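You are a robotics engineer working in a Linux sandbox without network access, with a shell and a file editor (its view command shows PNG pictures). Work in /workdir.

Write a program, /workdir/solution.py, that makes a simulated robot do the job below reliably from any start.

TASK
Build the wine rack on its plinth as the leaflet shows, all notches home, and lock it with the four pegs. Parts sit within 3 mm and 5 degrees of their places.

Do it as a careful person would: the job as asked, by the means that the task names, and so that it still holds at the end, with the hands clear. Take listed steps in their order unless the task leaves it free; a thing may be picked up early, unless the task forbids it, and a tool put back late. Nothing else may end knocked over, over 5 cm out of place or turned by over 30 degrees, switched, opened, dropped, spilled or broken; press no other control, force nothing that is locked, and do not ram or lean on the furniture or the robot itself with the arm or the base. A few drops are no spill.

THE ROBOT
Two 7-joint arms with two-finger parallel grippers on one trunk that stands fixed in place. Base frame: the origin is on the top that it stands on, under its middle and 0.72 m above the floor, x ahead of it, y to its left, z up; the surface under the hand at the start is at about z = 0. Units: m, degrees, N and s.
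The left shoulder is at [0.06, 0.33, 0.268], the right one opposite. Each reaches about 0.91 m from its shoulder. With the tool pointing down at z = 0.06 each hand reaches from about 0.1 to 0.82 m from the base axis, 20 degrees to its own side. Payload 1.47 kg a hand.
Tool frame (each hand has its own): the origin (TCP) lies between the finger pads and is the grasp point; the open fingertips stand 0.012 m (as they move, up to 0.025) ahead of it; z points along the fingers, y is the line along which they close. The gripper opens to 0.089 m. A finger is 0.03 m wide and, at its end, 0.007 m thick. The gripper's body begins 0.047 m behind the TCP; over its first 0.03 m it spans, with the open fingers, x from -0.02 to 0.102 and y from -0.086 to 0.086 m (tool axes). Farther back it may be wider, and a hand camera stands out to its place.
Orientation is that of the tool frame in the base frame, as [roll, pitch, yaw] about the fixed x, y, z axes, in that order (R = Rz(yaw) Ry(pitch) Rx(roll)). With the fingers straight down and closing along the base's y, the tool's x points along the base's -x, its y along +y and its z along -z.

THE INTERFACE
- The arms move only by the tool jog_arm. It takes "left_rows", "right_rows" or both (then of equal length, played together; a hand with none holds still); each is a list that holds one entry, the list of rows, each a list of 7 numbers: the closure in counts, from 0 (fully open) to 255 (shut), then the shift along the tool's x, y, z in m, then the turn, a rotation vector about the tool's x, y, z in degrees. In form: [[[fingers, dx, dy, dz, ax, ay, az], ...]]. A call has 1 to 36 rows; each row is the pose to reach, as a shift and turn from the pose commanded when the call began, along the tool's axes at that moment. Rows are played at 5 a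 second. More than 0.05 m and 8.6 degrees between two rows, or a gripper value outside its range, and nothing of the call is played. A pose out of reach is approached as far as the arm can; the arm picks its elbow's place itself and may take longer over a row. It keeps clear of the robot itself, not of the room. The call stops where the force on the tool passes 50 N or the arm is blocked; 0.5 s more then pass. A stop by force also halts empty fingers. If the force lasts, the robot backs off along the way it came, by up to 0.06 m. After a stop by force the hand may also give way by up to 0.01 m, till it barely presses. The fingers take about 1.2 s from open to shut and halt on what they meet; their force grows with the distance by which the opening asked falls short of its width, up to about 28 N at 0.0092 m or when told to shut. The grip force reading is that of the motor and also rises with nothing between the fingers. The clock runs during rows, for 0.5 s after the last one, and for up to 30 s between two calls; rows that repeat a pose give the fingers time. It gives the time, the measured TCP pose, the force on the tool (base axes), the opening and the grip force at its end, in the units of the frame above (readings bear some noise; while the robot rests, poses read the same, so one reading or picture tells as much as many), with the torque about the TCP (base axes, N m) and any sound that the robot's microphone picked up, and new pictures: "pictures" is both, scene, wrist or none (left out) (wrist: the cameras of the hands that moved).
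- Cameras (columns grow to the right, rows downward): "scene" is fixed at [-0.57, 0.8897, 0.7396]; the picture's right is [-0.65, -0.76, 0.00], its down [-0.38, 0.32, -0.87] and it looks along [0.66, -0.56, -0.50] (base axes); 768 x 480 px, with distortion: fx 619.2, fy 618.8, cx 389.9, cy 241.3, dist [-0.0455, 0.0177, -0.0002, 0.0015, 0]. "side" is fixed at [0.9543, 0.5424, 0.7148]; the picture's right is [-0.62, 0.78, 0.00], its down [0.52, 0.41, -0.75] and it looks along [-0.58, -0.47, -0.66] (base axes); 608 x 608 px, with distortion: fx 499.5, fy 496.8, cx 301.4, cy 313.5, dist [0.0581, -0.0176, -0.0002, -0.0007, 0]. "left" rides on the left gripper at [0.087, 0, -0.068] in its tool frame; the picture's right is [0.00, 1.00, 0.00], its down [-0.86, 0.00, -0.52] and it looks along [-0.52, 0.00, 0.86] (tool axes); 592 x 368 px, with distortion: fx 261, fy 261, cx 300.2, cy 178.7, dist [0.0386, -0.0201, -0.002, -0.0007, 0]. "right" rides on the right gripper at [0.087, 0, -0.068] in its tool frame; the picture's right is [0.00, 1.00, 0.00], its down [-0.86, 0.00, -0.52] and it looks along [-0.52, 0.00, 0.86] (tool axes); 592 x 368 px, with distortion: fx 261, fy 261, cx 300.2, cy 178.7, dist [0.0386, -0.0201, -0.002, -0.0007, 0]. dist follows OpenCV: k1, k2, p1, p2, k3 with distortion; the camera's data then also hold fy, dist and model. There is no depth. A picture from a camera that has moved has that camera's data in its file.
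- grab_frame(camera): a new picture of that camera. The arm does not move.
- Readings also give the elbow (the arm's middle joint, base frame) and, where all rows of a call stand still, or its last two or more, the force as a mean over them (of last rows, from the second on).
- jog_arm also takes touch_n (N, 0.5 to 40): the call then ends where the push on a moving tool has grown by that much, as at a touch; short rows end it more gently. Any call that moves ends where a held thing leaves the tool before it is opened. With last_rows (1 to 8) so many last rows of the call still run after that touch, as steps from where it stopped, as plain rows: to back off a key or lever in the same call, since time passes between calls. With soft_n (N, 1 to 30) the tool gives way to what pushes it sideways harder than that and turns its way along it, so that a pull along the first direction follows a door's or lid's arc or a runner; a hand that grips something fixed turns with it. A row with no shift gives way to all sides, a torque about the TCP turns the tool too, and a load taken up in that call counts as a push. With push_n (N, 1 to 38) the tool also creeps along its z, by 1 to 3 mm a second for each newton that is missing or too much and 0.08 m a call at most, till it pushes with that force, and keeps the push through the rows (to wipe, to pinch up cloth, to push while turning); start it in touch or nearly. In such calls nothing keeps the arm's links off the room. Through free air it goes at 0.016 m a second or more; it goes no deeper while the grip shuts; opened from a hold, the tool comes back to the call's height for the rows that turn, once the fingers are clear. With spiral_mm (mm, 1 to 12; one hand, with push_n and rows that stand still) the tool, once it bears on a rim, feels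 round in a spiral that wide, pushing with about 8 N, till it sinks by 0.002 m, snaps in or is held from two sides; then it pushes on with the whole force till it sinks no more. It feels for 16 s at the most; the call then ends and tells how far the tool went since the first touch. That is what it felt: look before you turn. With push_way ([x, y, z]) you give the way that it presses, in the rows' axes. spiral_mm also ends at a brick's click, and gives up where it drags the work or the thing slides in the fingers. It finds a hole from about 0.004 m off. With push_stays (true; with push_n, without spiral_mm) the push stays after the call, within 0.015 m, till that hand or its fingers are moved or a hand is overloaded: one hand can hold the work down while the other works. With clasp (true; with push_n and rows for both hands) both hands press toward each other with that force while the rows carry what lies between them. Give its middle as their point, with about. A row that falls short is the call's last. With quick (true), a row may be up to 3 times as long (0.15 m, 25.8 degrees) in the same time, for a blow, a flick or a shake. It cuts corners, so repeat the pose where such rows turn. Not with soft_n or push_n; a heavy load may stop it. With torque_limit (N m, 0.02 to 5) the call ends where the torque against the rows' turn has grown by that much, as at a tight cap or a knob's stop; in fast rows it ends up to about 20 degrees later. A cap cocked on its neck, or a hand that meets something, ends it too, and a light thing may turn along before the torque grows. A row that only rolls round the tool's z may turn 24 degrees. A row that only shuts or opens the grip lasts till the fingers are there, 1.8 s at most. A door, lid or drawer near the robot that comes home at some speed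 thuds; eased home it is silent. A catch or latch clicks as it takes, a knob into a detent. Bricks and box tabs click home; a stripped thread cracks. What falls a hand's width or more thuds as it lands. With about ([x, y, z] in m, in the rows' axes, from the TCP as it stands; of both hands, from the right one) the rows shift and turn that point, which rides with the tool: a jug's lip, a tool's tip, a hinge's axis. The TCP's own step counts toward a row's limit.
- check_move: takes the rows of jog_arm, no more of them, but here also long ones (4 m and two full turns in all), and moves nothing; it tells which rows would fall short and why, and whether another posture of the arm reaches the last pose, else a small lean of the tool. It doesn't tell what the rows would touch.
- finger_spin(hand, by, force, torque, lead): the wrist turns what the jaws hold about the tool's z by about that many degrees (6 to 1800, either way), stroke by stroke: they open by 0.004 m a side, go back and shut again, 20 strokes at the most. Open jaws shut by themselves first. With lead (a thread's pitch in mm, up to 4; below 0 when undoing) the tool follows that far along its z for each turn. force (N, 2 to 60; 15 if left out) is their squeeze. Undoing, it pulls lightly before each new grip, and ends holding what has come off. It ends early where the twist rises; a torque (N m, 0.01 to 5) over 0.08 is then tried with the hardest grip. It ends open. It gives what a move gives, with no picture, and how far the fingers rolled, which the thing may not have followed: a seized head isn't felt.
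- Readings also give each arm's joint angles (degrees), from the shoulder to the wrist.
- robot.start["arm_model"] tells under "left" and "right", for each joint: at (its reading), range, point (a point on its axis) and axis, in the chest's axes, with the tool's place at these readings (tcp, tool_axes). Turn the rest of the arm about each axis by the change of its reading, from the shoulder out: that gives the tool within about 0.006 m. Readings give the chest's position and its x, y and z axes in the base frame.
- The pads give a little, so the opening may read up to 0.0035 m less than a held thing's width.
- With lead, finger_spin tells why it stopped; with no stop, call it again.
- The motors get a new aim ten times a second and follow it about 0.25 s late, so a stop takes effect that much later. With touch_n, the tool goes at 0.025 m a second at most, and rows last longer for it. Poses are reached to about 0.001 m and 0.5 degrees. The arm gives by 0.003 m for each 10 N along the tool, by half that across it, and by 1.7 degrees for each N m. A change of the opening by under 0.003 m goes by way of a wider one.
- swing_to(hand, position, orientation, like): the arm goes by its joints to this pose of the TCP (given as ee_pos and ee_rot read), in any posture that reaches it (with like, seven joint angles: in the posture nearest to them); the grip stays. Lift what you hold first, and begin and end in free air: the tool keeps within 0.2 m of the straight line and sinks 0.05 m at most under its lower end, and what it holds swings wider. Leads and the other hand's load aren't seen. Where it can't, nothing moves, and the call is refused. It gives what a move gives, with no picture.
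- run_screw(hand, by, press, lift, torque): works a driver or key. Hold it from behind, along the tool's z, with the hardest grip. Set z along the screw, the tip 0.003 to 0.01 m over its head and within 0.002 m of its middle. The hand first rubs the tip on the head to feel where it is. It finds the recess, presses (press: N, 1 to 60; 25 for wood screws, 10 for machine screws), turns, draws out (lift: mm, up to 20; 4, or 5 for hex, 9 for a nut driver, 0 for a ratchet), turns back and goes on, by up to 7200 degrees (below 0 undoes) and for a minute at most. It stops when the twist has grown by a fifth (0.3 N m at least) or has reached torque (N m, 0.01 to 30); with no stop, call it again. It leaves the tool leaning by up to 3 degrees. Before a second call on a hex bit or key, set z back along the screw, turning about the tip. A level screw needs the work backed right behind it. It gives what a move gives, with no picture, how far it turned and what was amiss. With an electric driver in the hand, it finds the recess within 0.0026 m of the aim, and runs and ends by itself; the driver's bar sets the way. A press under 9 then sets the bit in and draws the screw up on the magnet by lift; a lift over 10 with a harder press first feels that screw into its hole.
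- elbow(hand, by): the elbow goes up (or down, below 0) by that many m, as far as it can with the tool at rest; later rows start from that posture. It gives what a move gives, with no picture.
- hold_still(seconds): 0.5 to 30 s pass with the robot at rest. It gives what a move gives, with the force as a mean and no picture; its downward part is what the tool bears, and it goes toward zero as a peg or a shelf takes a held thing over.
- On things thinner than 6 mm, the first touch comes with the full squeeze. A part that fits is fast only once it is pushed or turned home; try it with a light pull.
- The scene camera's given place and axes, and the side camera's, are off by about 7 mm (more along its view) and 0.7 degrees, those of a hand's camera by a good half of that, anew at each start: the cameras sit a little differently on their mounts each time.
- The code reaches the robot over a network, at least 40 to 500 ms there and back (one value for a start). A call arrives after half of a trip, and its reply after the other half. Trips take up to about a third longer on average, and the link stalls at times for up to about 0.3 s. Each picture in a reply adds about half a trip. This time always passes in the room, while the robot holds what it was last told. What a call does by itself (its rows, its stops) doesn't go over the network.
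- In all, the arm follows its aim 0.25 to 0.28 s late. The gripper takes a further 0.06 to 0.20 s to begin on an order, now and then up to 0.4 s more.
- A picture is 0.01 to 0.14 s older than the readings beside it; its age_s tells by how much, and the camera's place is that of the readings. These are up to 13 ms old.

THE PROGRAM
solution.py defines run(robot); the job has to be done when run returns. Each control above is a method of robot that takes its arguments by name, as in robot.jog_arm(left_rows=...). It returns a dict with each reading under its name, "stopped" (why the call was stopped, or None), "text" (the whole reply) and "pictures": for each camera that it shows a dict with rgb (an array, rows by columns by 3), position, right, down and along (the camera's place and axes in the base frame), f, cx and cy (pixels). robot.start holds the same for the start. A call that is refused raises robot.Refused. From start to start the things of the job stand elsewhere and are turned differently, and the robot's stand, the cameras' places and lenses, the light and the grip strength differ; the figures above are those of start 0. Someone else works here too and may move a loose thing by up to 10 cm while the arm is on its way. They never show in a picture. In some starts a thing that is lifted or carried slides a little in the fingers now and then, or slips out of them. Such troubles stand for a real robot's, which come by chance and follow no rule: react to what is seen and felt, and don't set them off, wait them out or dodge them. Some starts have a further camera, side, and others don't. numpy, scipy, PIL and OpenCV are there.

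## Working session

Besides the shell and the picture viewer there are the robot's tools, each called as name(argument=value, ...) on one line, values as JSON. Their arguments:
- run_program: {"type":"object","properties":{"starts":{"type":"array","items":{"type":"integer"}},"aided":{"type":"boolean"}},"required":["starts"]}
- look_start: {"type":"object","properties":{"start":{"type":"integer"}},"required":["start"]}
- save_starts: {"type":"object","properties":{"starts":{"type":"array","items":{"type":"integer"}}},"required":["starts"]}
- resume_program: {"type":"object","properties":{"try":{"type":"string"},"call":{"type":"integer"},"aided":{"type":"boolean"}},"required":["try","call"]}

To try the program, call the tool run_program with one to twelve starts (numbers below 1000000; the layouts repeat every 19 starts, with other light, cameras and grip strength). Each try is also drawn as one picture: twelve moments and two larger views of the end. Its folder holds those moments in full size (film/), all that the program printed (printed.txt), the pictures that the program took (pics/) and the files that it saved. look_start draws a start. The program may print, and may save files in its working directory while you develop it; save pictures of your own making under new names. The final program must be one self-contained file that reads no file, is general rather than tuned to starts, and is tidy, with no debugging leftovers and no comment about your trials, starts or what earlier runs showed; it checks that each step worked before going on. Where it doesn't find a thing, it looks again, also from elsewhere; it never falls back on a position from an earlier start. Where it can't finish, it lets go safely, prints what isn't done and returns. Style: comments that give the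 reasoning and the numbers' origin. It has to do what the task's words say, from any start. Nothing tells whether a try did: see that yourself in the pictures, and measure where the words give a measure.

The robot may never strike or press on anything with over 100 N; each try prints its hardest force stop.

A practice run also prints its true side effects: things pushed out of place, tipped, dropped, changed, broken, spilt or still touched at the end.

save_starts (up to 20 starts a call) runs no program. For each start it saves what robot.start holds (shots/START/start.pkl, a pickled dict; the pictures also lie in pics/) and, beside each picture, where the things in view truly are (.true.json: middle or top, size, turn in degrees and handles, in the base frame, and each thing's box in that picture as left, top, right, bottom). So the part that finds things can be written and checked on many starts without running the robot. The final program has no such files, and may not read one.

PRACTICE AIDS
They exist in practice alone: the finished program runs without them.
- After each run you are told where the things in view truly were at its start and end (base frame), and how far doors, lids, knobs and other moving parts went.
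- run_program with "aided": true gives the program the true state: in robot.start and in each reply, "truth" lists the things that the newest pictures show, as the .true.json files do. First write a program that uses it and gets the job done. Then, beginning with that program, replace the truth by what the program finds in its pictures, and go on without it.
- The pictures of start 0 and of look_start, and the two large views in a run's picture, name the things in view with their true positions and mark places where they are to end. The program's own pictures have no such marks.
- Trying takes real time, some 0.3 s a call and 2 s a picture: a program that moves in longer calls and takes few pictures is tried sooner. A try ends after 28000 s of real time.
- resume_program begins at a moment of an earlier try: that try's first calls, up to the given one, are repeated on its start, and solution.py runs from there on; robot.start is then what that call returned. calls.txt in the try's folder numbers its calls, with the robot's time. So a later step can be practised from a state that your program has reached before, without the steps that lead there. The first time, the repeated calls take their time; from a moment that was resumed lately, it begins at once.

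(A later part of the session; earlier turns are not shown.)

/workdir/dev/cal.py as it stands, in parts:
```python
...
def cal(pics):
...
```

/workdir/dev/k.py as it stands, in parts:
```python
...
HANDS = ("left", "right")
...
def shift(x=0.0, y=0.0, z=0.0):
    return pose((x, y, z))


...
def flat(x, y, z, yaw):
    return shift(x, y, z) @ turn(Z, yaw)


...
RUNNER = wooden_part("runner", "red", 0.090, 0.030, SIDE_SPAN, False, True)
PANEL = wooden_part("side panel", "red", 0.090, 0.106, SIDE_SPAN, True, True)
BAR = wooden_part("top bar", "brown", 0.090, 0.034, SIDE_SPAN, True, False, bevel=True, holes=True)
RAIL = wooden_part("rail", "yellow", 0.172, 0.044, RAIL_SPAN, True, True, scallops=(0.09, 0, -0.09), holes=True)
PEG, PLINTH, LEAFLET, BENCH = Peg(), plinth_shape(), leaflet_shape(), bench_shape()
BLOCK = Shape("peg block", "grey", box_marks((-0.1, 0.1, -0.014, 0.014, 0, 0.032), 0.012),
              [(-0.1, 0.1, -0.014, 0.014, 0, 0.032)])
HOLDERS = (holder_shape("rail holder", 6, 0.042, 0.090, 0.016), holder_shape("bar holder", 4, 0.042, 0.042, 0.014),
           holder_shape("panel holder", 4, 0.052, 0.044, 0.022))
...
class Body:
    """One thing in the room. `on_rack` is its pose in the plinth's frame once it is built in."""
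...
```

View /workdir/start0/pics/000_scene.png

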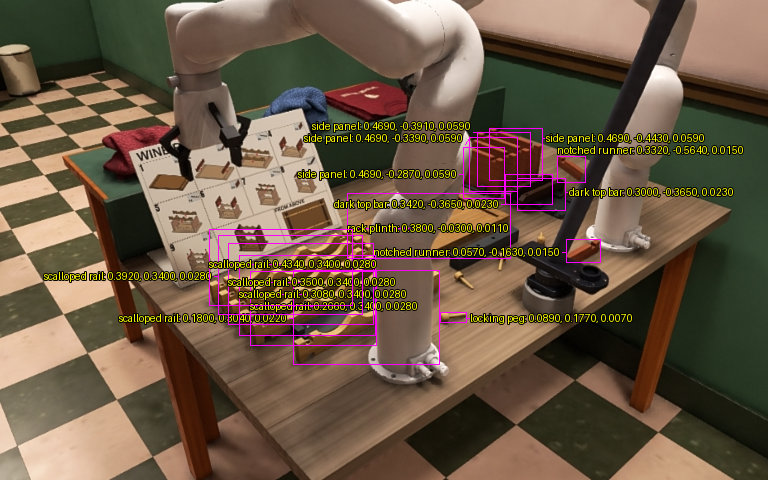

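View /workdir/start0/pics/000_side.png

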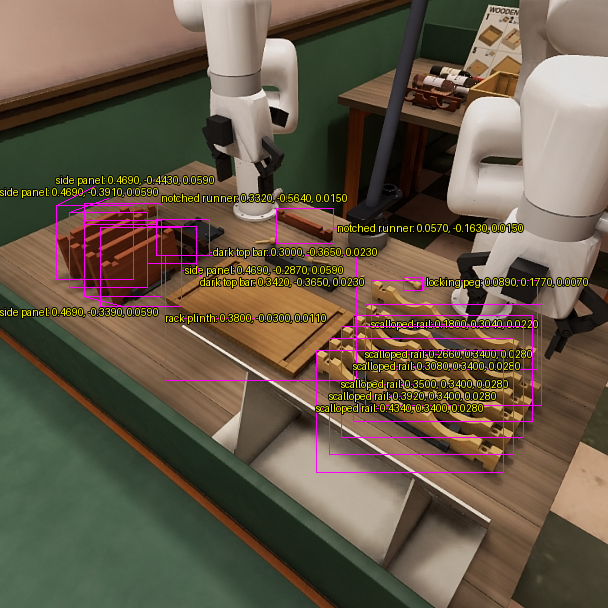

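```bash
cd /workdir && cat dev/sheet.py dev/ortho.py dev/cal.py dev/draw.py dev/base1.py dumptruth.py; ls runs/006_start0 runs/006_start0/pics
```

```text
import cv2,sys,numpy as np
# sheet.py out cols scale files...
out,cols,sc=sys.argv[1],int(sys.argv[2]),float(sys.argv[3])
ims=[]
for f in sys.argv[4:]:
    i=cv2.imread(f); i=cv2.resize(i,None,fx=sc,fy=sc,interpolation=cv2.INTER_CUBIC if sc>1 else cv2.INTER_AREA)
    cv2.putText(i,f.split('/')[-1][:-4],(4,14),0,0.5,(0,255,255),1); ims.append(i)
h=max(i.shape[0] for i in ims); w=max(i.shape[1] for i in ims)
ims=[cv2.copyMakeBorder(i,0,h-i.shape[0],0,w-i.shape[1],0) for i in ims]
while len(ims)%cols: ims.append(ims[0]*0)
cv2.imwrite(out,np.vstack([np.hstack(ims[k:k+cols]) for k in range(0,len(ims),cols)]))
import numpy as np,pickle,cv2
from scipy.spatial.transform import Rotation as Rot
def proj(p,X,cal=None):
    R=np.array([p['right'],p['down'],p['along']]).T;P=np.array(p['position'])
    if cal is not None: P=P+R@cal[3:];R=R@Rot.from_rotvec(cal[:3]).as_matrix()
    c=(X-P)@R; x=c[...,0]/c[...,2];y=c[...,1]/c[...,2];k1,k2,p1,p2,k3=p['dist'];r2=x*x+y*y;f=1+k1*r2+k2*r2*r2
    return np.stack([p['f']*(x*f+2*p1*x*y+p2*(r2+2*x*x))+p['cx'],p['fy']*(y*f+p1*(r2+2*y*y)+2*p2*x*y)+p['cy']],-1)
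def ortho(p,cal,o,u,v,ur,vr,s=5,grid=10,gain=1.0,gam=1.0):
    U,V=np.meshgrid(np.arange(ur[0],ur[1],1/s),np.arange(vr[1],vr[0],-1/s))
    X=np.array(o)+(U[...,None]*np.array(u)+V[...,None]*np.array(v))/1000
    q=proj(p,X,cal).astype(np.float32)
    im=cv2.remap(p['rgb'][...,::-1].copy(),q[...,0],q[...,1],cv2.INTER_CUBIC)
    im=np.clip(255*(im/255.*gain)**gam,0,255).astype(np.uint8)
    ov=im.copy()
    for a in range(int(np.ceil(ur[0]/grid))*grid,ur[1],grid):
        x=int(round((a-ur[0])*s));cv2.line(ov,(x,0),(x,9999),(255,255,0),1);cv2.putText(im,str(a),(x+2,10),0,0.35,(255,255,255),1)
    for a in range(int(np.ceil(vr[0]/grid))*grid,vr[1],grid):
        y=int(round((vr[1]-a)*s));cv2.line(ov,(0,y),(9999,y),(255,255,0),1);cv2.putText(im,str(a),(2,y-2),0,0.35,(255,255,255),1)
    return cv2.addWeighted(im,0.7,ov,0.3,0)
def stack(ims):
    w=max(i.shape[1] for i in ims); return np.vstack([cv2.copyMakeBorder(i,0,4,0,w-i.shape[1],0) for i in ims])
import numpy as np,pickle,cv2,sys
from scipy.spatial.transform import Rotation as Rot
from scipy.optimize import least_squares
def cal(pics):
    sift=cv2.SIFT_create(contrastThreshold=0.012);F=[]
    for p in pics:
        g=cv2.cvtColor(p['rgb'],cv2.COLOR_RGB2GRAY);m=np.full(g.shape,255,np.uint8);m[215:]=0
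        k,d=sift.detectAndCompute(g,m)
        xy=np.array([a.pt for a in k])-0.25
        K=np.array([[p['f'],0,p['cx']],[0,p['fy'],p['cy']],[0,0,1]])
        n=cv2.undistortPoints(xy[:,None],K,np.array(p['dist']))[:,0]
        F.append((np.c_[n,np.ones(len(n))],d,np.array([p['right'],p['down'],p['along']]).T,np.array(p['position'])))
    M=[];bf=cv2.BFMatcher()
    for i in range(len(F)):
        for j in range(i):
            if np.linalg.norm(F[i][3]-F[j][3])<0.02: continue
            for a,b in bf.knnMatch(F[i][1],F[j][1],k=2):
                if a.distance<0.7*b.distance: M.append((i,j,F[i][0][a.queryIdx],F[j][0][a.trainIdx]))
    I=np.array([m[0] for m in M]);J=np.array([m[1] for m in M]);A=np.array([m[2] for m in M]);Bq=np.array([m[3] for m in M])
    Rs=np.array([f[2] for f in F]);Ps=np.array([f[3] for f in F])
    def res(x):
        R=Rs@Rot.from_rotvec(x[:3]).as_matrix();P=Ps+Rs@x[3:6]
        a=np.einsum('nij,nj->ni',R[I],A);b=np.einsum('nij,nj->ni',R[J],Bq);t=P[I]-P[J]
        e=np.sum(np.cross(a,b)*t,1)
        la=np.einsum('nji,nj->ni',R[I],np.cross(b,t))[:,:2];lb=np.einsum('nji,nj->ni',R[J],np.cross(t,a))[:,:2]
        return 261*e/np.sqrt((la**2).sum(1)+(lb**2).sum(1))
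    x=np.zeros(6)
    for sc in (5,2,1,0.4): s=least_squares(res,x,loss='cauchy',f_scale=sc,x_scale=0.001);x=s.x
    r=res(x);ok=abs(r)<1.5
    print(len(r),ok.sum(),'med',np.median(abs(r[ok])),'rot',np.degrees(x[:3]),'t',x[3:]*1000)
    return x
if __name__=='__main__':
    log=pickle.load(open('runs/003_start0/log.pkl','rb'))+pickle.load(open('runs/004_start0/log.pkl','rb'))
    pickle.dump({h:cal([l[2] for l in log if l[0]==h and not(len(l)>3 and 'grip' in l[3])]) for h in('left','right')},open('dev/cal0.pkl','wb'))
import cv2,numpy as np
from ortho import proj
def draw_balls(im,p,balls,cal=None,col=(0,255,255),s=1):
    for b in balls:
        d=(b[:3]-p['position'])@p['along']
        if d>0.05:
            q=proj(p,b[:3],cal)
            if abs(q).max()<3000: cv2.circle(im,tuple(int(v) for v in q*s),int(s*b[3]*p['f']/d),col,1)

import pickle,time
MOUNT=pose((0.0867,-0.0001,-0.0679),np.array([[0,1,0],[-0.856,0,-0.517],[-0.517,0,0.856]]).T)
class B:
    def __init__(s,robot):
        s.r=robot; s.last=robot.start; s.g={'left':0,'right':0}; s.log=[]
        am=robot.start.get('arm_model') or pickle.load(open('/workdir/shots/0/start.pkl','rb'))['arm_model']
        s.arm={h:Arm(am[h],shift(0,0,0.268)) for h in HANDS}
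    def tool(s,h): return pose(s.last[h+'_ee_pos'],Rotation.from_euler('xyz',s.last[h+'_ee_rot'],degrees=True).as_matrix())
    def q(s,h): return np.array(s.last[h+'_joint angles'])
    def rep(s,h,what,T):
        e=s.tool(h)
        print(h,what,np.round(T[:3,3]*1000,1),'err',np.round((e-T)[:3,3]*1000,1),round(apart(e,T)[1],2),s.last['stopped'],s.last['clock'],s.q(h).round(0),'F',s.last[h+'_wrist_force'],'gap',s.last[h+'_finger_gap'],s.last[h+'_grip_force'])
    def swing(s,h,T,near=None):
        q=s.arm[h].posture(T,near)
        if q is None: print('NO IK',h,T[:3,3]); return False
        try: s.last=s.r.swing_to(hand=h,position=T[:3,3].tolist(),orientation=Rotation.from_matrix(T[:3,:3]).as_euler('xyz',degrees=True).tolist(),like=q.tolist())
        except s.r.Refused as e: print('REFUSED',e,q.round(0)); return False
        s.rep(h,'swing',T); print('    want',q.round(0)); return True
    def move(s,h,T=None,g=None,step=0.04,extra=0,**kw):
        T0=s.tool(h); T=T0 if T is None else T
        if g is not None: s.g[h]=g
        v=untwist(inverse(T0)@T); v[3:]=np.degrees(v[3:])
        n=max(1,int(np.ceil(max(np.linalg.norm(v[:3])/step,np.linalg.norm(v[3:])/8))))
        rows=[[s.g[h],*map(float,v*min(k,n)/n)] for k in range(1,n+1+extra)]
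        s.last=s.r.jog_arm(**{h+'_rows':[rows]},**kw); s.rep(h,'move',T); return s.last
    def snap(s,h,tag=''):
        o=s.r.grab_frame(camera=h)
        s.log.append((h,{k:v for k,v in s.last.items() if k!='pictures'},o['pictures'][h],tag)); pickle.dump(s.log,open('log.pkl','wb'))
def campose(tgt,dist,yaw,elev):
    # camera looks at tgt, from the side given by yaw, elev degrees off the vertical
    T=turn(Z,yaw)@DOWN@turn(Y,31.1-elev); C=T@MOUNT
    T[:3,3]=np.array(tgt)-C[:3,2]*dist-C[:3,3]; return T
import json,glob,sys
for s in range(19):
    seen={}
    for f in glob.glob(f'shots/{s}/pics/*.true.json'):
        d=json.load(open(f))
        for k in d:
            if k not in('time_s','things'): print(k,d[k])
        for t in d['things']:
            seen[(t['name'],tuple(t['centre']))]=t
    print('---',s, [f.split('_')[-1][:-4] for f in glob.glob(f'shots/{s}/pics/*.png')])
    by={}
    for (n,c),t in sorted(seen.items()):
        by.setdefault((n,tuple(t['size'])),[]).append(f"({c[0]*1000:.0f},{c[1]*1000:.0f},{c[2]*1000:.0f},y{t['yaw']:.0f}"+(f",t{t['tilt']}" if t['tilt'] else '')+')'+(str({k:v for k,v in t.items() if k not in ('name','centre','size','yaw','tilt','foot_top_z','box')}) if len(t)>7 else ''))
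    for k,v in by.items(): print(' ',k[0],[round(x*1000) for x in k[1]],' '.join(v))
runs/006_start0:
calls.txt
film
film.png
log.pkl
pics
printed.txt
solution.py

runs/006_start0/pics:
000_left.json
000_left.png
000_right.json
000_right.png
000_scene.json
000_scene.png
000_side.json
000_side.png
006_left.json
006_left.png
009_left.json
009_left.png
013_right.json
013_right.png
016_right.json
016_right.png
021_right.json
021_right.png
024_right.json
024_right.png
027_right.json
027_right.png
029_right.json
029_right.png
032_left.json
032_left.png
035_left.json
035_left.png
```

```bash
cd /workdir && python dumptruth.py | cut -c1-260 | head -140; rm -f v/a.png v/b.png; python dev/sheet.py v/a.png 3 1 $(ls runs/006_start0/pics/0*_{left,right}.png | grep -v 000_ | head -9); python dev/sheet.py v/b.png 3 1 $(ls runs/006_start1/pics/0*_{left,right}.png | grep -v 000_ | head -9)
```

```text
--- 0 ['scene', 'left', 'right', 'side']
  dark top bar [180, 14, 34] (300,-365,23,y-90) (342,-365,23,y-90)
  locking peg [18, 18, 54] (89,177,7,y160,t82)
  notched runner [180, 14, 30] (57,-163,15,y-91) (332,-564,15,y158)
  rack plinth [356, 208, 21] (380,-30,11,y-90)
  scalloped rail [344, 14, 44] (180,304,22,y-89) (266,340,28,y-90) (308,340,28,y-90) (350,340,28,y-90) (392,340,28,y-90) (434,340,28,y-90)
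  side panel [180, 14, 106] (469,-443,59,y0) (469,-391,59,y0) (469,-339,59,y0) (469,-287,59,y0)
--- 1 ['scene', 'left', 'right', 'side']
  dark top bar [180, 14, 34] (600,465,23,y90) (826,239,17,y-105)
  locking peg [18, 18, 54] (393,-10,7,y137,t82)
  notched runner [180, 14, 30] (545,620,15,y173) (730,398,15,y91)
  rack plinth [356, 208, 21] (415,192,11,y-14)
  scalloped rail [344, 14, 44] (466,-240,28,y90) (508,-240,28,y90) (550,-240,28,y90) (592,-240,28,y90) (676,-240,28,y90) (804,-171,22,y-109)
  side panel [180, 14, 106] (431,387,59,y180) (431,439,59,y180) (431,491,59,y180) (431,543,59,y180)
--- 2 ['scene', 'left', 'right', 'side']
  dark top bar [180, 14, 34] (300,-465,23,y-90) (384,-663,17,y-157)
  locking peg [18, 18, 54] (157,86,7,y-17,t82)
  notched runner [180, 14, 30] (96,-549,15,y62) (153,-331,15,y100)
  rack plinth [356, 208, 21] (488,-180,11,y-155)
  scalloped rail [344, 14, 44] (224,240,28,y-90) (266,240,28,y-90) (308,240,28,y-90) (350,240,28,y-90) (392,240,28,y-90) (434,240,28,y-90)
  side panel [180, 14, 106] (469,-543,59,y0) (469,-491,59,y0) (469,-439,59,y0) (469,-387,59,y0)
--- 3 ['scene', 'left', 'right', 'side']
  dark top bar [180, 14, 34] (300,-165,23,y-90) (342,-165,23,y-90)
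  locking peg [18, 18, 54] (344,-14,7,y-6,t82)
  notched runner [180, 14, 30] (122,-39,15,y97) (358,-383,15,y47)
  rack plinth [356, 208, 21] (468,179,11,y-164)
  scalloped rail [344, 14, 44] (124,605,22,y-82) (224,540,28,y-90) (266,540,28,y-90) (308,540,28,y-90) (392,540,28,y-90) (434,540,28,y-90)
  side panel [180, 14, 106] (469,-243,59,y0) (469,-191,59,y0) (469,-139,59,y0) (469,-87,59,y0)
--- 4 ['scene', 'left', 'right', 'side']
  dark top bar [180, 14, 34] (196,-496,17,y-30) (300,-365,23,y-90)
  locking peg [18, 18, 54] (479,172,7,y-22,t82)
  notched runner [180, 14, 30] (94,-243,15,y-168) (475,-527,15,y163)
  rack plinth [356, 208, 21] (464,-48,11,y-28)
  scalloped rail [344, 14, 44] (204,284,29,y-95) (266,340,28,y-90) (308,340,28,y-90) (350,340,28,y-90) (392,340,28,y-90) (434,340,28,y-90)
  side panel [180, 14, 106] (469,-443,59,y0) (469,-391,59,y0) (469,-339,59,y0) (469,-287,59,y0)
--- 5 ['scene', 'left', 'right', 'side']
  dark top bar [180, 14, 34] (123,-85,17,y96) (300,-165,23,y-90)
  locking peg [18, 18, 54] (15,443,7,y50,t82)
  notched runner [180, 14, 30] (258,-165,21,y-90) (566,-305,15,y-177)
  rack plinth [356, 208, 21] (363,140,11,y-90)
  scalloped rail [344, 14, 44] (224,540,28,y-90) (266,540,28,y-90) (308,540,28,y-90) (350,540,28,y-90) (392,540,28,y-90) (434,540,28,y-90)
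  side panel [180, 14, 106] (469,-243,59,y0) (469,-191,59,y0) (469,-139,59,y0) (469,-87,59,y0)
--- 6 ['scene', 'left', 'right', 'side']
  dark top bar [180, 14, 34] (528,316,17,y8) (700,465,23,y90)
  locking peg [18, 18, 54] (754,267,7,y-163,t82)
  notched runner [180, 14, 30] (717,607,15,y6) (867,416,18,y-36,t2)
  rack plinth [356, 208, 21] (536,134,11,y-175)
  scalloped rail [344, 14, 44] (566,-240,28,y90) (608,-240,28,y90) (650,-240,28,y90) (692,-240,28,y90) (734,-240,28,y90) (776,-240,28,y90)
  side panel [180, 14, 106] (531,387,59,y180) (531,439,59,y180) (531,491,59,y180) (531,543,59,y180)
--- 7 ['scene', 'left', 'right', 'side']
  dark top bar [180, 14, 34] (600,465,23,y90) (649,633,17,y177)
  locking peg [18, 18, 54] (802,-203,7,y-134,t82)
  notched runner [180, 14, 30] (730,455,20,y-177,t3) (824,255,15,y121)
  rack plinth [356, 208, 21] (510,142,11,y92)
  scalloped rail [344, 14, 44] (466,-240,28,y90) (508,-240,28,y90) (550,-240,28,y90) (592,-240,28,y90) (634,-240,28,y90) (676,-240,28,y90)
  side panel [180, 14, 106] (431,387,59,y180) (431,439,59,y180) (431,491,59,y180) (431,543,59,y180)
--- 8 ['scene', 'left', 'right', 'side']
  dark top bar [180, 14, 34] (376,676,17,y160) (600,465,23,y90)
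  locking peg [18, 18, 54] (787,102,7,y-17,t82)
  notched runner [180, 14, 30] (741,463,15,y80) (842,315,15,y101)
  rack plinth [356, 208, 21] (544,135,11,y92)
  scalloped rail [344, 14, 44] (466,-240,28,y90) (508,-240,28,y90) (550,-240,28,y90) (592,-240,28,y90) (634,-240,28,y90) (814,-218,22,y53)
  side panel [180, 14, 106] (431,387,59,y180) (431,439,59,y180) (431,491,59,y180) (431,543,59,y180)
--- 9 ['scene', 'left', 'right', 'side']
  dark top bar [180, 14, 34] (557,531,22,y92,t3) (817,308,17,y-77)
  locking peg [18, 18, 54] (659,296,7,y-22,t82)
  notched runner [180, 14, 30] (577,171,15,y11) (642,527,20,y-90,t3)
  rack plinth [356, 208, 21] (321,161,11,y-95)
  scalloped rail [344, 14, 44] (413,-303,22,y-89) (466,-240,28,y90) (550,-240,28,y90) (592,-240,28,y90) (676,-240,28,y90) (819,-152,22,y112)
  side panel [180, 14, 106] (431,387,59,y180) (431,439,59,y180) (431,491,59,y180) (431,543,59,y180)
--- 10 ['scene', 'left', 'right', 'side']
  dark top bar [180, 14, 34] (300,-465,23,y-90) (342,-465,23,y-90)
  locking peg [18, 18, 54] (153,208,7,y-34,t82)
  notched runner [180, 14, 30] (171,-263,15,y-1) (258,-465,21,y-90)
  rack plinth [356, 208, 21] (534,-142,11,y177)
  scalloped rail [344, 14, 44] (224,240,28,y-90) (266,240,28,y-90) (308,240,28,y-90) (350,240,28,y-90) (392,240,28,y-90) (434,240,28,y-90)
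  side panel [180, 14, 106] (469,-543,59,y0) (469,-491,59,y0) (469,-439,59,y0) (469,-387,59,y0)
--- 11 ['scene', 'left', 'right', 'side']
  dark top bar [180, 14, 34] (422,645,17,y138) (776,265,17,y84)
  locking peg [18, 18, 54] (715,122,7,y17,t82)
  notched runner [180, 14, 30] (642,465,21,y90) (684,465,21,y90)
  rack plinth [356, 208, 21] (427,157,11,y6)
  scalloped rail [344, 14, 44] (413,-303,22,y96) (466,-240,28,y90) (550,-240,28,y90) (634,-240,28,y90) (676,-240,28,y90) (854,-196,22,y-84)
  side panel [180, 14, 106] (431,387,59,y180) (431,439,59,y180) (431,491,59,y180) (431,543,59,y180)
--- 12 ['scene', 'left', 'right', 'side']
  dark top bar [180, 14, 34] (600,465,23,y90) (774,488,17,y-76)
  locking peg [18, 18, 54] (708,166,25,y73,t29)
  notched runner [180, 14, 30] (539,622,15,y24) (684,465,21,y90)
  rack plinth [356, 208, 21] (542,134,11,y88)
  scalloped rail [344, 14, 44] (466,-240,28,y90) (508,-240,28,y90) (550,-240,28,y90) (634,-240,28,y90) (676,-240,28,y90) (807,-45,22,y-84)
  side panel [180, 14, 106] (431,387,59,y180) (431,439,59,y180) (431,491,59,y180) (431,543,59,y180)
--- 13 ['scene', 'left', 'right', 'side']
  dark top bar [180, 14, 34] (300,-165,23,y-90) (355,-337,17,y179)
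  locking peg [18, 18, 54] (110,-20,7,y121,t82)
  notched runner [180, 14, 30] (127,-154,15,y118) (216,-165,21,y-90)
  rack plinth [356, 208, 21] (399,134,11,y-89)
  scalloped rail [344, 14, 44] (68,603,22,y-102) (224,540,28,y-90) (308,540,28,y-90) (350,540,28,y-90) (392,540,28,y-90) (485,513,22,y93)
  side panel [180, 14, 106] (469,-243,59,y0) (469,-191,59,y0) (469,-139,59,y0) (469,-87,59,y0)
--- 14 ['scene', 'left', 'right', 'side']
  dark top bar [180, 14, 34] (800,375,17,y-149) (823,214,17,y164)
  locking peg [18, 18, 54] (675,22,7,y-29,t82)
  notched runner [180, 14, 30] (642,465,21,y90) (684,465,21,y90)
  rack plinth [356, 208, 21] (404,146,11,y25)
  scalloped rail [344, 14, 44] (415,-228,22,y-94) (466,-240,28,y90) (508,-240,28,y90) (592,-240,28,y90) (634,-240,28,y90) (676,-240,28,y90)
  side panel [180, 14, 106] (431,387,59,y180) (431,439,59,y180) (431,491,59,y180) (431,543,59,y180)
--- 15 ['scene', 'left', 'right', 'side']
  dark top bar [180, 14, 34] (281,-146,17,y-75) (300,-465,23,y-90)
  locking peg [18, 18, 54] (132,-122,7,y-152,t82)
  notched runner [180, 14, 30] (58,-193,15,y166) (325,-630,15,y-9)
  rack plinth [356, 208, 21] (508,-204,11,y-1)
  scalloped rail [344, 14, 44] (224,240,28,y-90) (266,240,28,y-90) (308,240,28,y-90) (350,240,28,y-90) (392,240,28,y-90) (475,94,22,y-90)
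  side panel [180, 14, 106] (469,-543,59,y0) (469,-491,59,y0) (469,-439,59,y0) (469,-387,59,y0)
--- 16 ['scene', 'left', 'right', 'side']
  dark top bar [180, 14, 34] (600,465,23,y90) (804,234,17,y-87)
  locking peg [18, 18, 54] (851,37,7,y-114,t82)
  notched runner [180, 14, 30] (711,491,20,y9,t4) (761,445,19,y-4,t2)
  rack plinth [356, 208, 21] (536,150,11,y90)
  scalloped rail [344, 14, 44] (508,-240,28,y90) (550,-240,28,y90) (592,-240,28,y90) (634,-240,28,y90) (676,-240,28,y90) (801,-281,22,y-114)
  side panel [180, 14, 106] (431,387,59,y180) (431,439,59,y180) (431,491,59,y180) (431,543,59,y180)
--- 17 ['scene', 'left', 'right', 'side']
  dark top bar [180, 14, 34] (300,-565,23,y-90) (611,-695,17,y-6)
  locking peg [18, 18, 54] (165,-314,7,y44,t82)
  notched runner [180, 14, 30] (142,-537,15,y-80) (216,-565,21,y-90)
  rack plinth [356, 208, 21] (513,-281,11,y157)
  scalloped rail [344, 14, 44] (224,140,28,y-90) (266,140,28,y-90) (308,140,28,y-90) (350,140,28,y-90) (392,140,28,y-90) (434,140,28,y-90)
  side panel [180, 14, 106] (469,-643,59,y0) (469,-591,59,y0) (469,-539,59,y0) (469,-487,59,y0)
--- 18 ['scene', 'left', 'right', 'side']
  dark top bar [180, 14, 34] (615,260,17,y160) (650,115,23,y90)
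  locking peg [18, 18, 54] (685,-62,7,y34,t82)
  notched runner [180, 14, 30] (692,115,21,y90) (839,154,15,y135)
  rack plinth [356, 208, 21] (443,-164,11,y-168)
  scalloped rail [344, 14, 44] (476,-568,22,y95) (558,-590,28,y90) (642,-590,28,y90) (684,-590,28,y90) (726,-590,28,y90) (872,-462,22,y-111)
  side panel [180, 14, 106] (481,37,59,y180) (481,89,59,y180) (481,141,59,y180) (481,193,59,y180)
```

View /workdir/v/a.png

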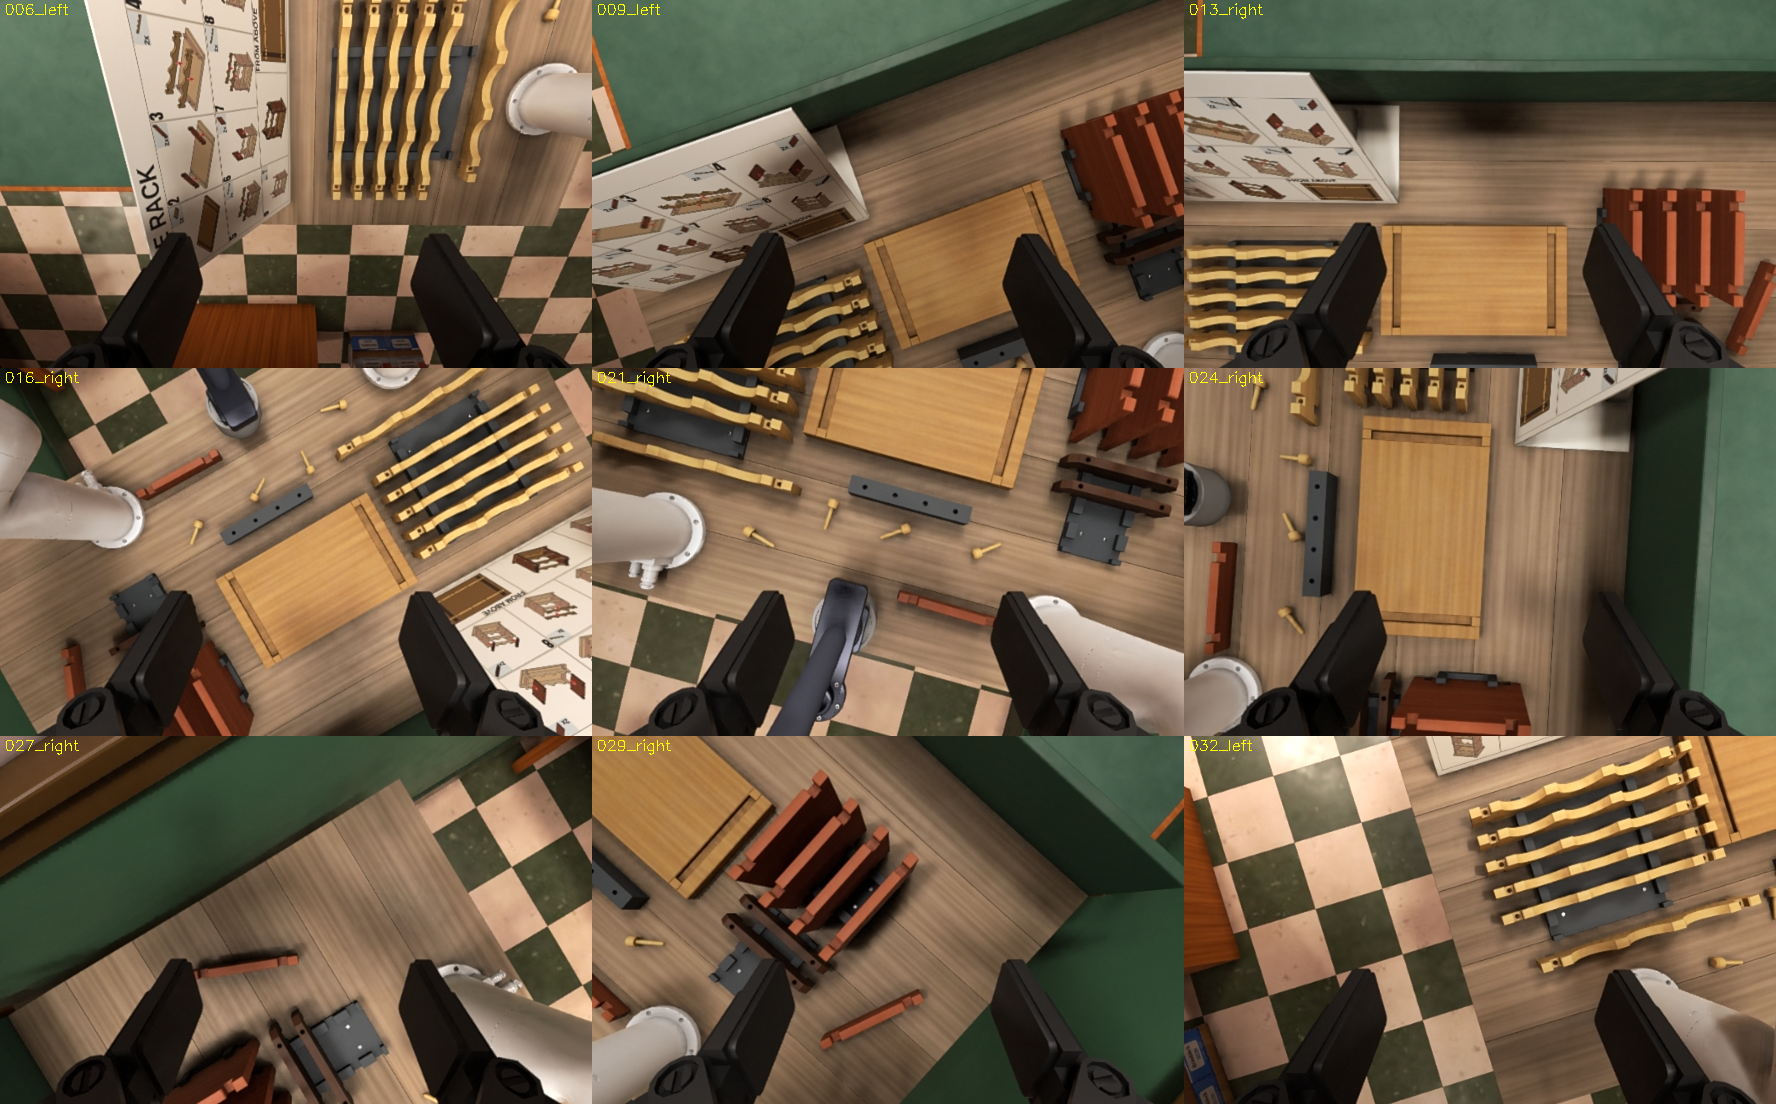

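View /workdir/v/b.png

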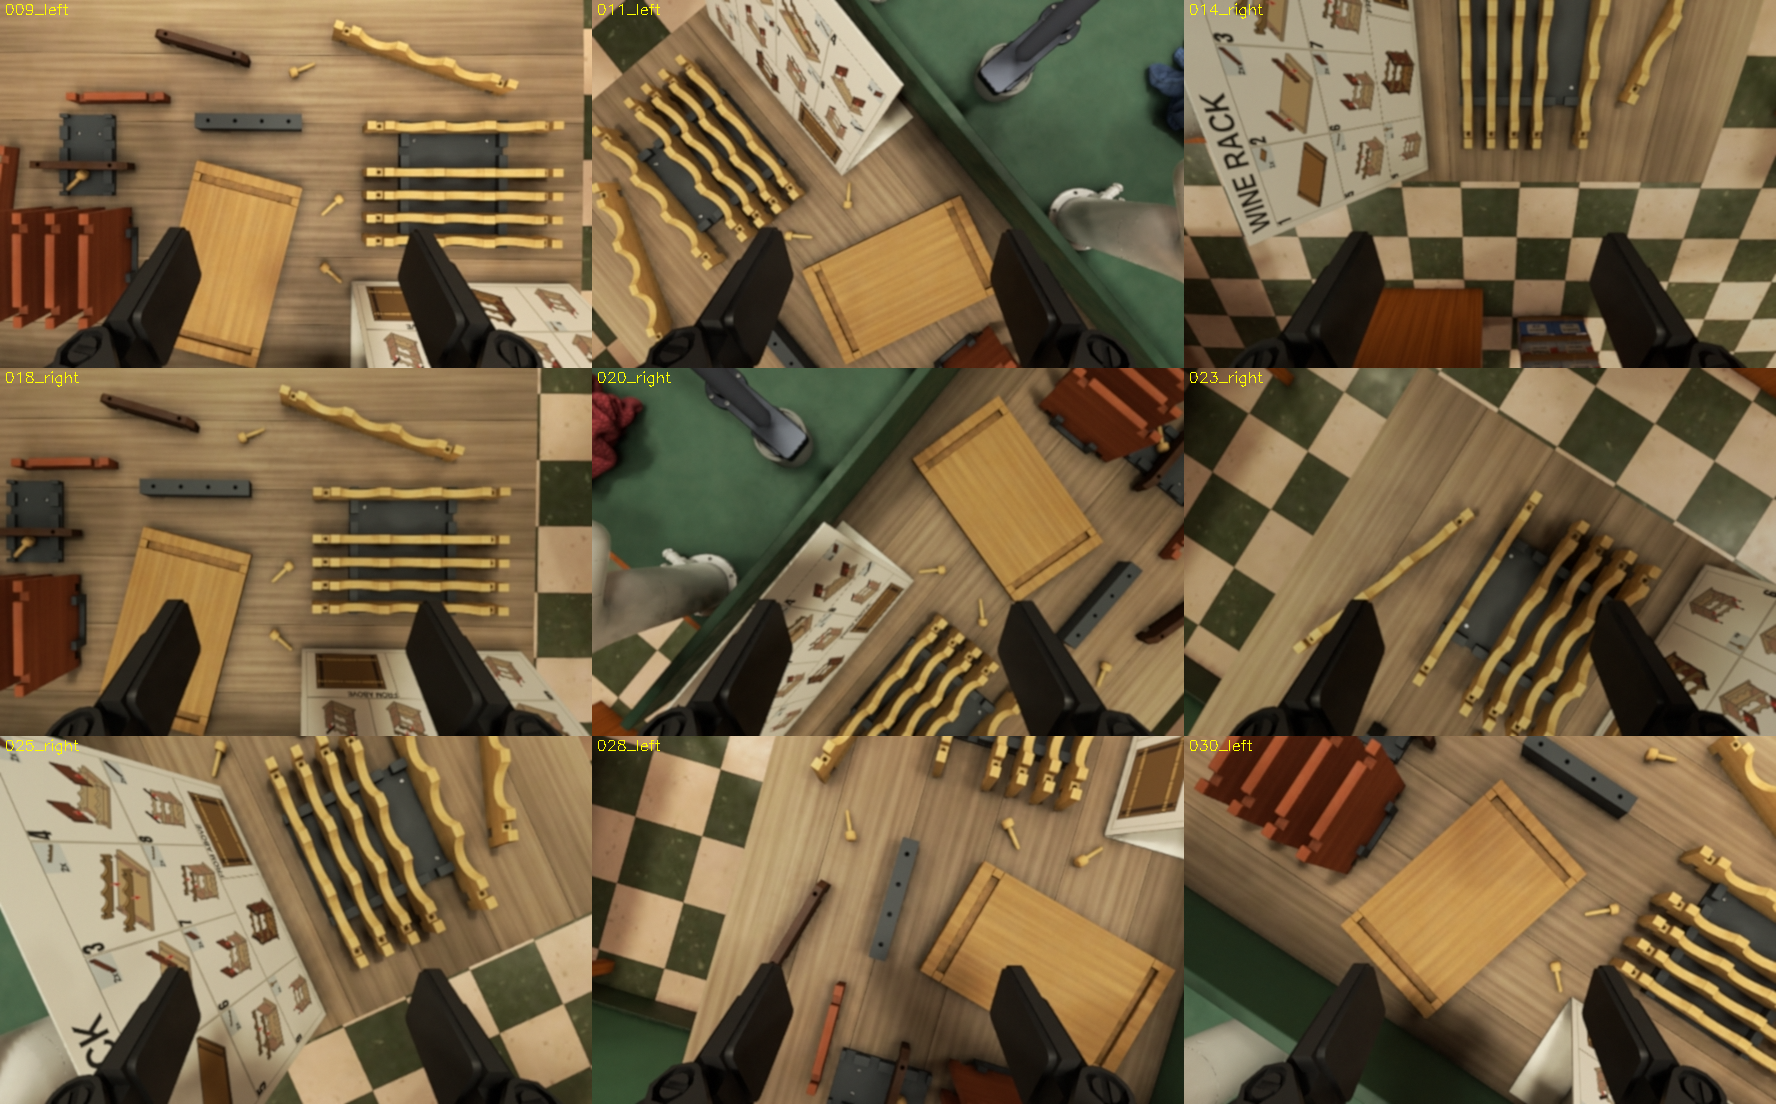

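save_starts(starts=[19,38,20,39,1000,1019])

```text
shots/19: start.pkl, pics/000_scene.true.json, pics/000_right.true.json, pics/000_left.true.json, pics/000_side.true.json
shots/38: start.pkl, pics/000_scene.true.json, pics/000_right.true.json, pics/000_left.true.json, pics/000_side.true.json
shots/20: start.pkl, pics/000_scene.true.json, pics/000_right.true.json, pics/000_left.true.json, pics/000_side.true.json
shots/39: start.pkl, pics/000_scene.true.json, pics/000_right.true.json, pics/000_left.true.json, pics/000_side.true.json
shots/1000: start.pkl, pics/000_scene.true.json, pics/000_right.true.json, pics/000_left.true.json, pics/000_side.true.json
shots/1019: start.pkl, pics/000_scene.true.json, pics/000_right.true.json, pics/000_left.true.json, pics/000_side.true.json
```

```bash
cd /workdir && cat > /tmp/a.py <<'E'
import json,glob,pickle
for s in (0,19,38,1,20,39,12,1000,1019):
    seen={}
    for f in glob.glob(f'shots/{s}/pics/*.true.json'):
        for t in json.load(open(f))['things']: seen[(t['name'],tuple(t['centre']))]=t
    st=pickle.load(open(f'shots/{s}/start.pkl','rb'))
    print(s,[(n[:12],c,t['yaw']) for (n,c),t in sorted(seen.items()) if n in('rack plinth','locking peg','notched runner')],st['left_ee_pos'],st['right_ee_pos'],st['chest position'],list(st['pictures']), round(st['pictures']['left']['f'],1))
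E
python /tmp/a.py
```

```text
0 [('locking peg', (0.089, 0.177, 0.007), 160.0), ('notched runn', (0.057, -0.163, 0.015), -91.0), ('notched runn', (0.332, -0.564, 0.015), 158.0), ('rack plinth', (0.38, -0.03, 0.011), -90.0)] [0.4406, 0.4655, 0.2887] [0.3903, -0.0311, 0.3122] [-0.0001, 0.0, 0.2681] ['scene', 'right', 'left', 'side'] 261.0
19 [('locking peg', (0.089, 0.177, 0.007), 160.0), ('notched runn', (0.057, -0.163, 0.015), -91.0), ('notched runn', (0.332, -0.564, 0.015), 158.0), ('rack plinth', (0.38, -0.03, 0.011), -90.0)] [0.4285, 0.4764, 0.2572] [0.5007, 0.0119, 0.2576] [-0.0001, 0.0, 0.2681] ['scene', 'right', 'left', 'side'] 261.0
38 [('locking peg', (0.089, 0.177, 0.007), 160.0), ('notched runn', (0.057, -0.163, 0.015), -91.0), ('notched runn', (0.332, -0.564, 0.015), 158.0), ('rack plinth', (0.38, -0.03, 0.011), -90.0)] [0.4148, 0.451, 0.2976] [0.4629, -0.0003, 0.3342] [-0.0, 0.0, 0.268] ['scene', 'right', 'left', 'side'] 261.0
1 [('locking peg', (0.393, -0.01, 0.007), 137.0), ('notched runn', (0.545, 0.62, 0.015), 173.0), ('notched runn', (0.73, 0.398, 0.015), 91.0), ('rack plinth', (0.415, 0.192, 0.011), -14.0)] [0.3546, 0.166, 0.3295] [0.4136, -0.2076, 0.2515] [0.0, -0.0001, 0.2681] ['scene', 'right', 'left', 'side'] 261.0
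20 [('locking peg', (0.393, -0.01, 0.007), 137.0), ('notched runn', (0.545, 0.62, 0.015), 173.0), ('notched runn', (0.73, 0.398, 0.015), 91.0), ('rack plinth', (0.415, 0.192, 0.011), -14.0)] [0.369, 0.1311, 0.3187] [0.3936, -0.2435, 0.3346] [-0.0001, 0.0001, 0.268] ['scene', 'right', 'left', 'side'] 261.0
39 [('locking peg', (0.393, -0.01, 0.007), 137.0), ('notched runn', (0.545, 0.62, 0.015), 173.0), ('notched runn', (0.73, 0.398, 0.015), 91.0), ('rack plinth', (0.415, 0.192, 0.011), -14.0)] [0.4263, 0.1805, 0.3067] [0.4275, -0.1773, 0.2843] [0.0001, -0.0, 0.2678] ['scene', 'right', 'left', 'side'] 261.0
12 [('locking peg', (0.708, 0.166, 0.025), 73.0), ('notched runn', (0.539, 0.622, 0.015), 24.0), ('notched runn', (0.684, 0.465, 0.021), 90.0), ('rack plinth', (0.542, 0.134, 0.011), 88.0)] [0.3758, 0.1098, 0.3434] [0.4221, -0.19, 0.2501] [0.0, -0.0, 0.268] ['scene', 'right', 'left', 'side'] 261.0
1000 [('locking peg', (0.708, 0.166, 0.025), 73.0), ('notched runn', (0.539, 0.622, 0.015), 24.0), ('notched runn', (0.684, 0.465, 0.021), 90.0), ('rack plinth', (0.542, 0.135, 0.011), 88.0)] [0.4276, 0.177, 0.2807] [0.3668, -0.1373, 0.3356] [-0.0001, -0.0001, 0.2681] ['scene', 'right', 'left', 'side'] 261.0
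1019 [('locking peg', (0.708, 0.166, 0.025), 73.0), ('notched runn', (0.539, 0.622, 0.015), 24.0), ('notched runn', (0.684, 0.465, 0.021), 90.0), ('rack plinth', (0.542, 0.134, 0.011), 88.0)] [0.4419, 0.1375, 0.2674] [0.418, -0.199, 0.2876] [-0.0001, 0.0002, 0.268] ['scene', 'right', 'left', 'side'] 261.0
```

```bash
cd /workdir && cat > dev/tr.py <<'E'
# dev: truth bodies and logs
import json,glob,pickle,sys,numpy as np
sys.path.insert(0,'/workdir/dev')
import k
from k import *
SH={'dark top bar':BAR,'notched runner':RUNNER,'rack plinth':PLINTH,'scalloped rail':RAIL,'side panel':PANEL}
def things(s):
    seen={}
    for f in glob.glob(f'/workdir/shots/{s%19}/pics/*.true.json'):
        for t in json.load(open(f))['things']: seen[(t['name'],tuple(t['centre']))]=t
    return list(seen.values())
def truth(s):
    tr=things(s); out=[]
    for t in tr:
        if t['name'] in SH:
            sh=SH[t['name']]; c=t['centre']; out.append(Body(sh,flat(c[0],c[1],c[2]-t['size'][2]/2,t['yaw'])))
    p=np.array([t['centre'] for t in tr if t['name']=='side panel']).mean(0); famB=[t['yaw'] for t in tr if t['name']=='side panel'][0]!=0
    T=flat(p[0],p[1],0,180*famB)@shift(-0.469,0.365,0)
    out+=[Body(BENCH,T@flat(0.336,-0.05,0,-90)),Body(LEAFLET,T@flat(0.526,0.3335,0,-90)),Body(BLOCK,T@flat(0.213,-0.05,0,90)),
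      Body(HOLDERS[0],T@flat(0.329,0.34,0,0)),Body(HOLDERS[1],T@flat(0.279,-0.365,0,0)),Body(HOLDERS[2],T@flat(0.469,-0.365,0,90))]
    return out
E
cat > /tmp/a.py <<'E'
import sys; sys.path.insert(0,'/workdir/dev')
from tr import *
from cal import cal
import cv2
res={}
for s in range(10):
    log=pickle.load(open(f'runs/006_start{s}/log.pkl','rb')); B=truth(s)
    for h in HANDS:
        pics=[l[2] for l in log if l[0]==h]
        print(s,h,len(pics),end=' ')
        try: x=cal(pics)
        except Exception as e: print(e); x=np.zeros(6)
        res[s,h]=x
pickle.dump(res,open('dev/cal6.pkl','wb'))
E
time python /tmp/a.py
```

```text
0 left 4 182 74 med 0.27275847195394487 rot [ 0.04349039 -1.90883705  6.19201611] t [ -0.55247193 -44.46323906 232.83745618]
0 right 6 354 149 med 0.1527968701222016 rot [-0.44921526 -0.17706368 -0.1848611 ] t [  0.92823529   1.19857785 -78.57566376]
1 left 6 323 122 med 0.37418370264014167 rot [ 2.28369376 -0.92784099 -1.14269472] t [    6.62341483    28.04552716 -2621.01066316]
1 right 5 323 110 med 0.2568000959583636 rot [ 0.58957533 -1.32044491  1.73081505] t [18.34728249 13.05345821 25.46769527]
2 left 5 517 228 med 0.16011221984582863 rot [-0.24576731 -0.36244661  0.15977986] t [ 3.02665485 -2.67944227  2.25118933]
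2 right 7 444 147 med 0.22418698456430985 rot [-0.18376738  0.30812315 -0.04322048] t [-2.86181972  0.80215444 -1.09443085]
3 left 5 227 63 med 0.2153107411853697 rot [-0.23937179  0.51097773 -0.10851804] t [-2.81589761 -3.66324852 45.92476931]
3 right 4 257 125 med 0.2858086009021113 rot [-0.10416323  1.6097034   0.22217094] t [ -14.61697005   -2.41754224 1623.98256432]
4 left 4 154 18 med 0.14733965010978256 rot [-4.92875435 -0.6695547  -2.89754187] t [ 4.27186343e+00 -4.12771542e+01 -1.35626200e+04]
4 right 7 492 199 med 0.17888465295187383 rot [-0.31155632  0.1518068  -0.09424132] t [-1.3508859   0.94730355  7.63909832]
5 left 5 248 65 med 0.2968589463471217 rot [ 0.36654052 -0.52234642  1.10214473] t [  6.42403423  13.82895409 -63.01363852]
5 right 4 264 146 med 0.14858681383510564 rot [-0.20472722  0.31283134  0.00215103] t [ -2.2370619    1.34520197 -68.74615669]
6 left 6 225 82 med 0.4465520054515748 rot [-2.57427604  0.96763461  0.39941651] t [ -6.98925137 -14.6162957  631.4937154 ]
6 right 5 437 161 med 0.22084797857170932 rot [-0.12876237 -0.18356066 -0.56819839] t [ 7.44005322  3.48835498 -6.3284467 ]
7 left 6 317 93 med 0.3493261039497125 rot [ 2.61117011 -0.45797987  0.03309128] t [   6.23358174   23.30219004 -342.43469227]
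7 right 5 354 156 med 0.16861997879879415 rot [0.31508636 0.05245931 0.1958638 ] t [-0.55208904  0.34347421  5.48923064]
8 left 6 405 142 med 0.5015614716417591 rot [ 2.65307461  0.04253459 -0.4468123 ] t [ -3.97817791  18.3902815  -25.55336731]
8 right 5 456 193 med 0.19393083549977658 rot [-0.00614407  0.15014719 -0.3335427 ] t [0.49605614 1.00040819 0.94957831]
9 left 6 390 125 med 0.33501512167167047 rot [ 1.93989364  0.04820048 -0.05456151] t [ -0.72522498  19.48701337 268.40747198]
9 right 5 427 122 med 0.29467785039632044 rot [ 0.19436136  0.66827351 -0.26729756] t [-7.19732834 11.72232614 -2.46566709]
real	0m15.045s
user	0m20.527s
sys	0m1.104s
```

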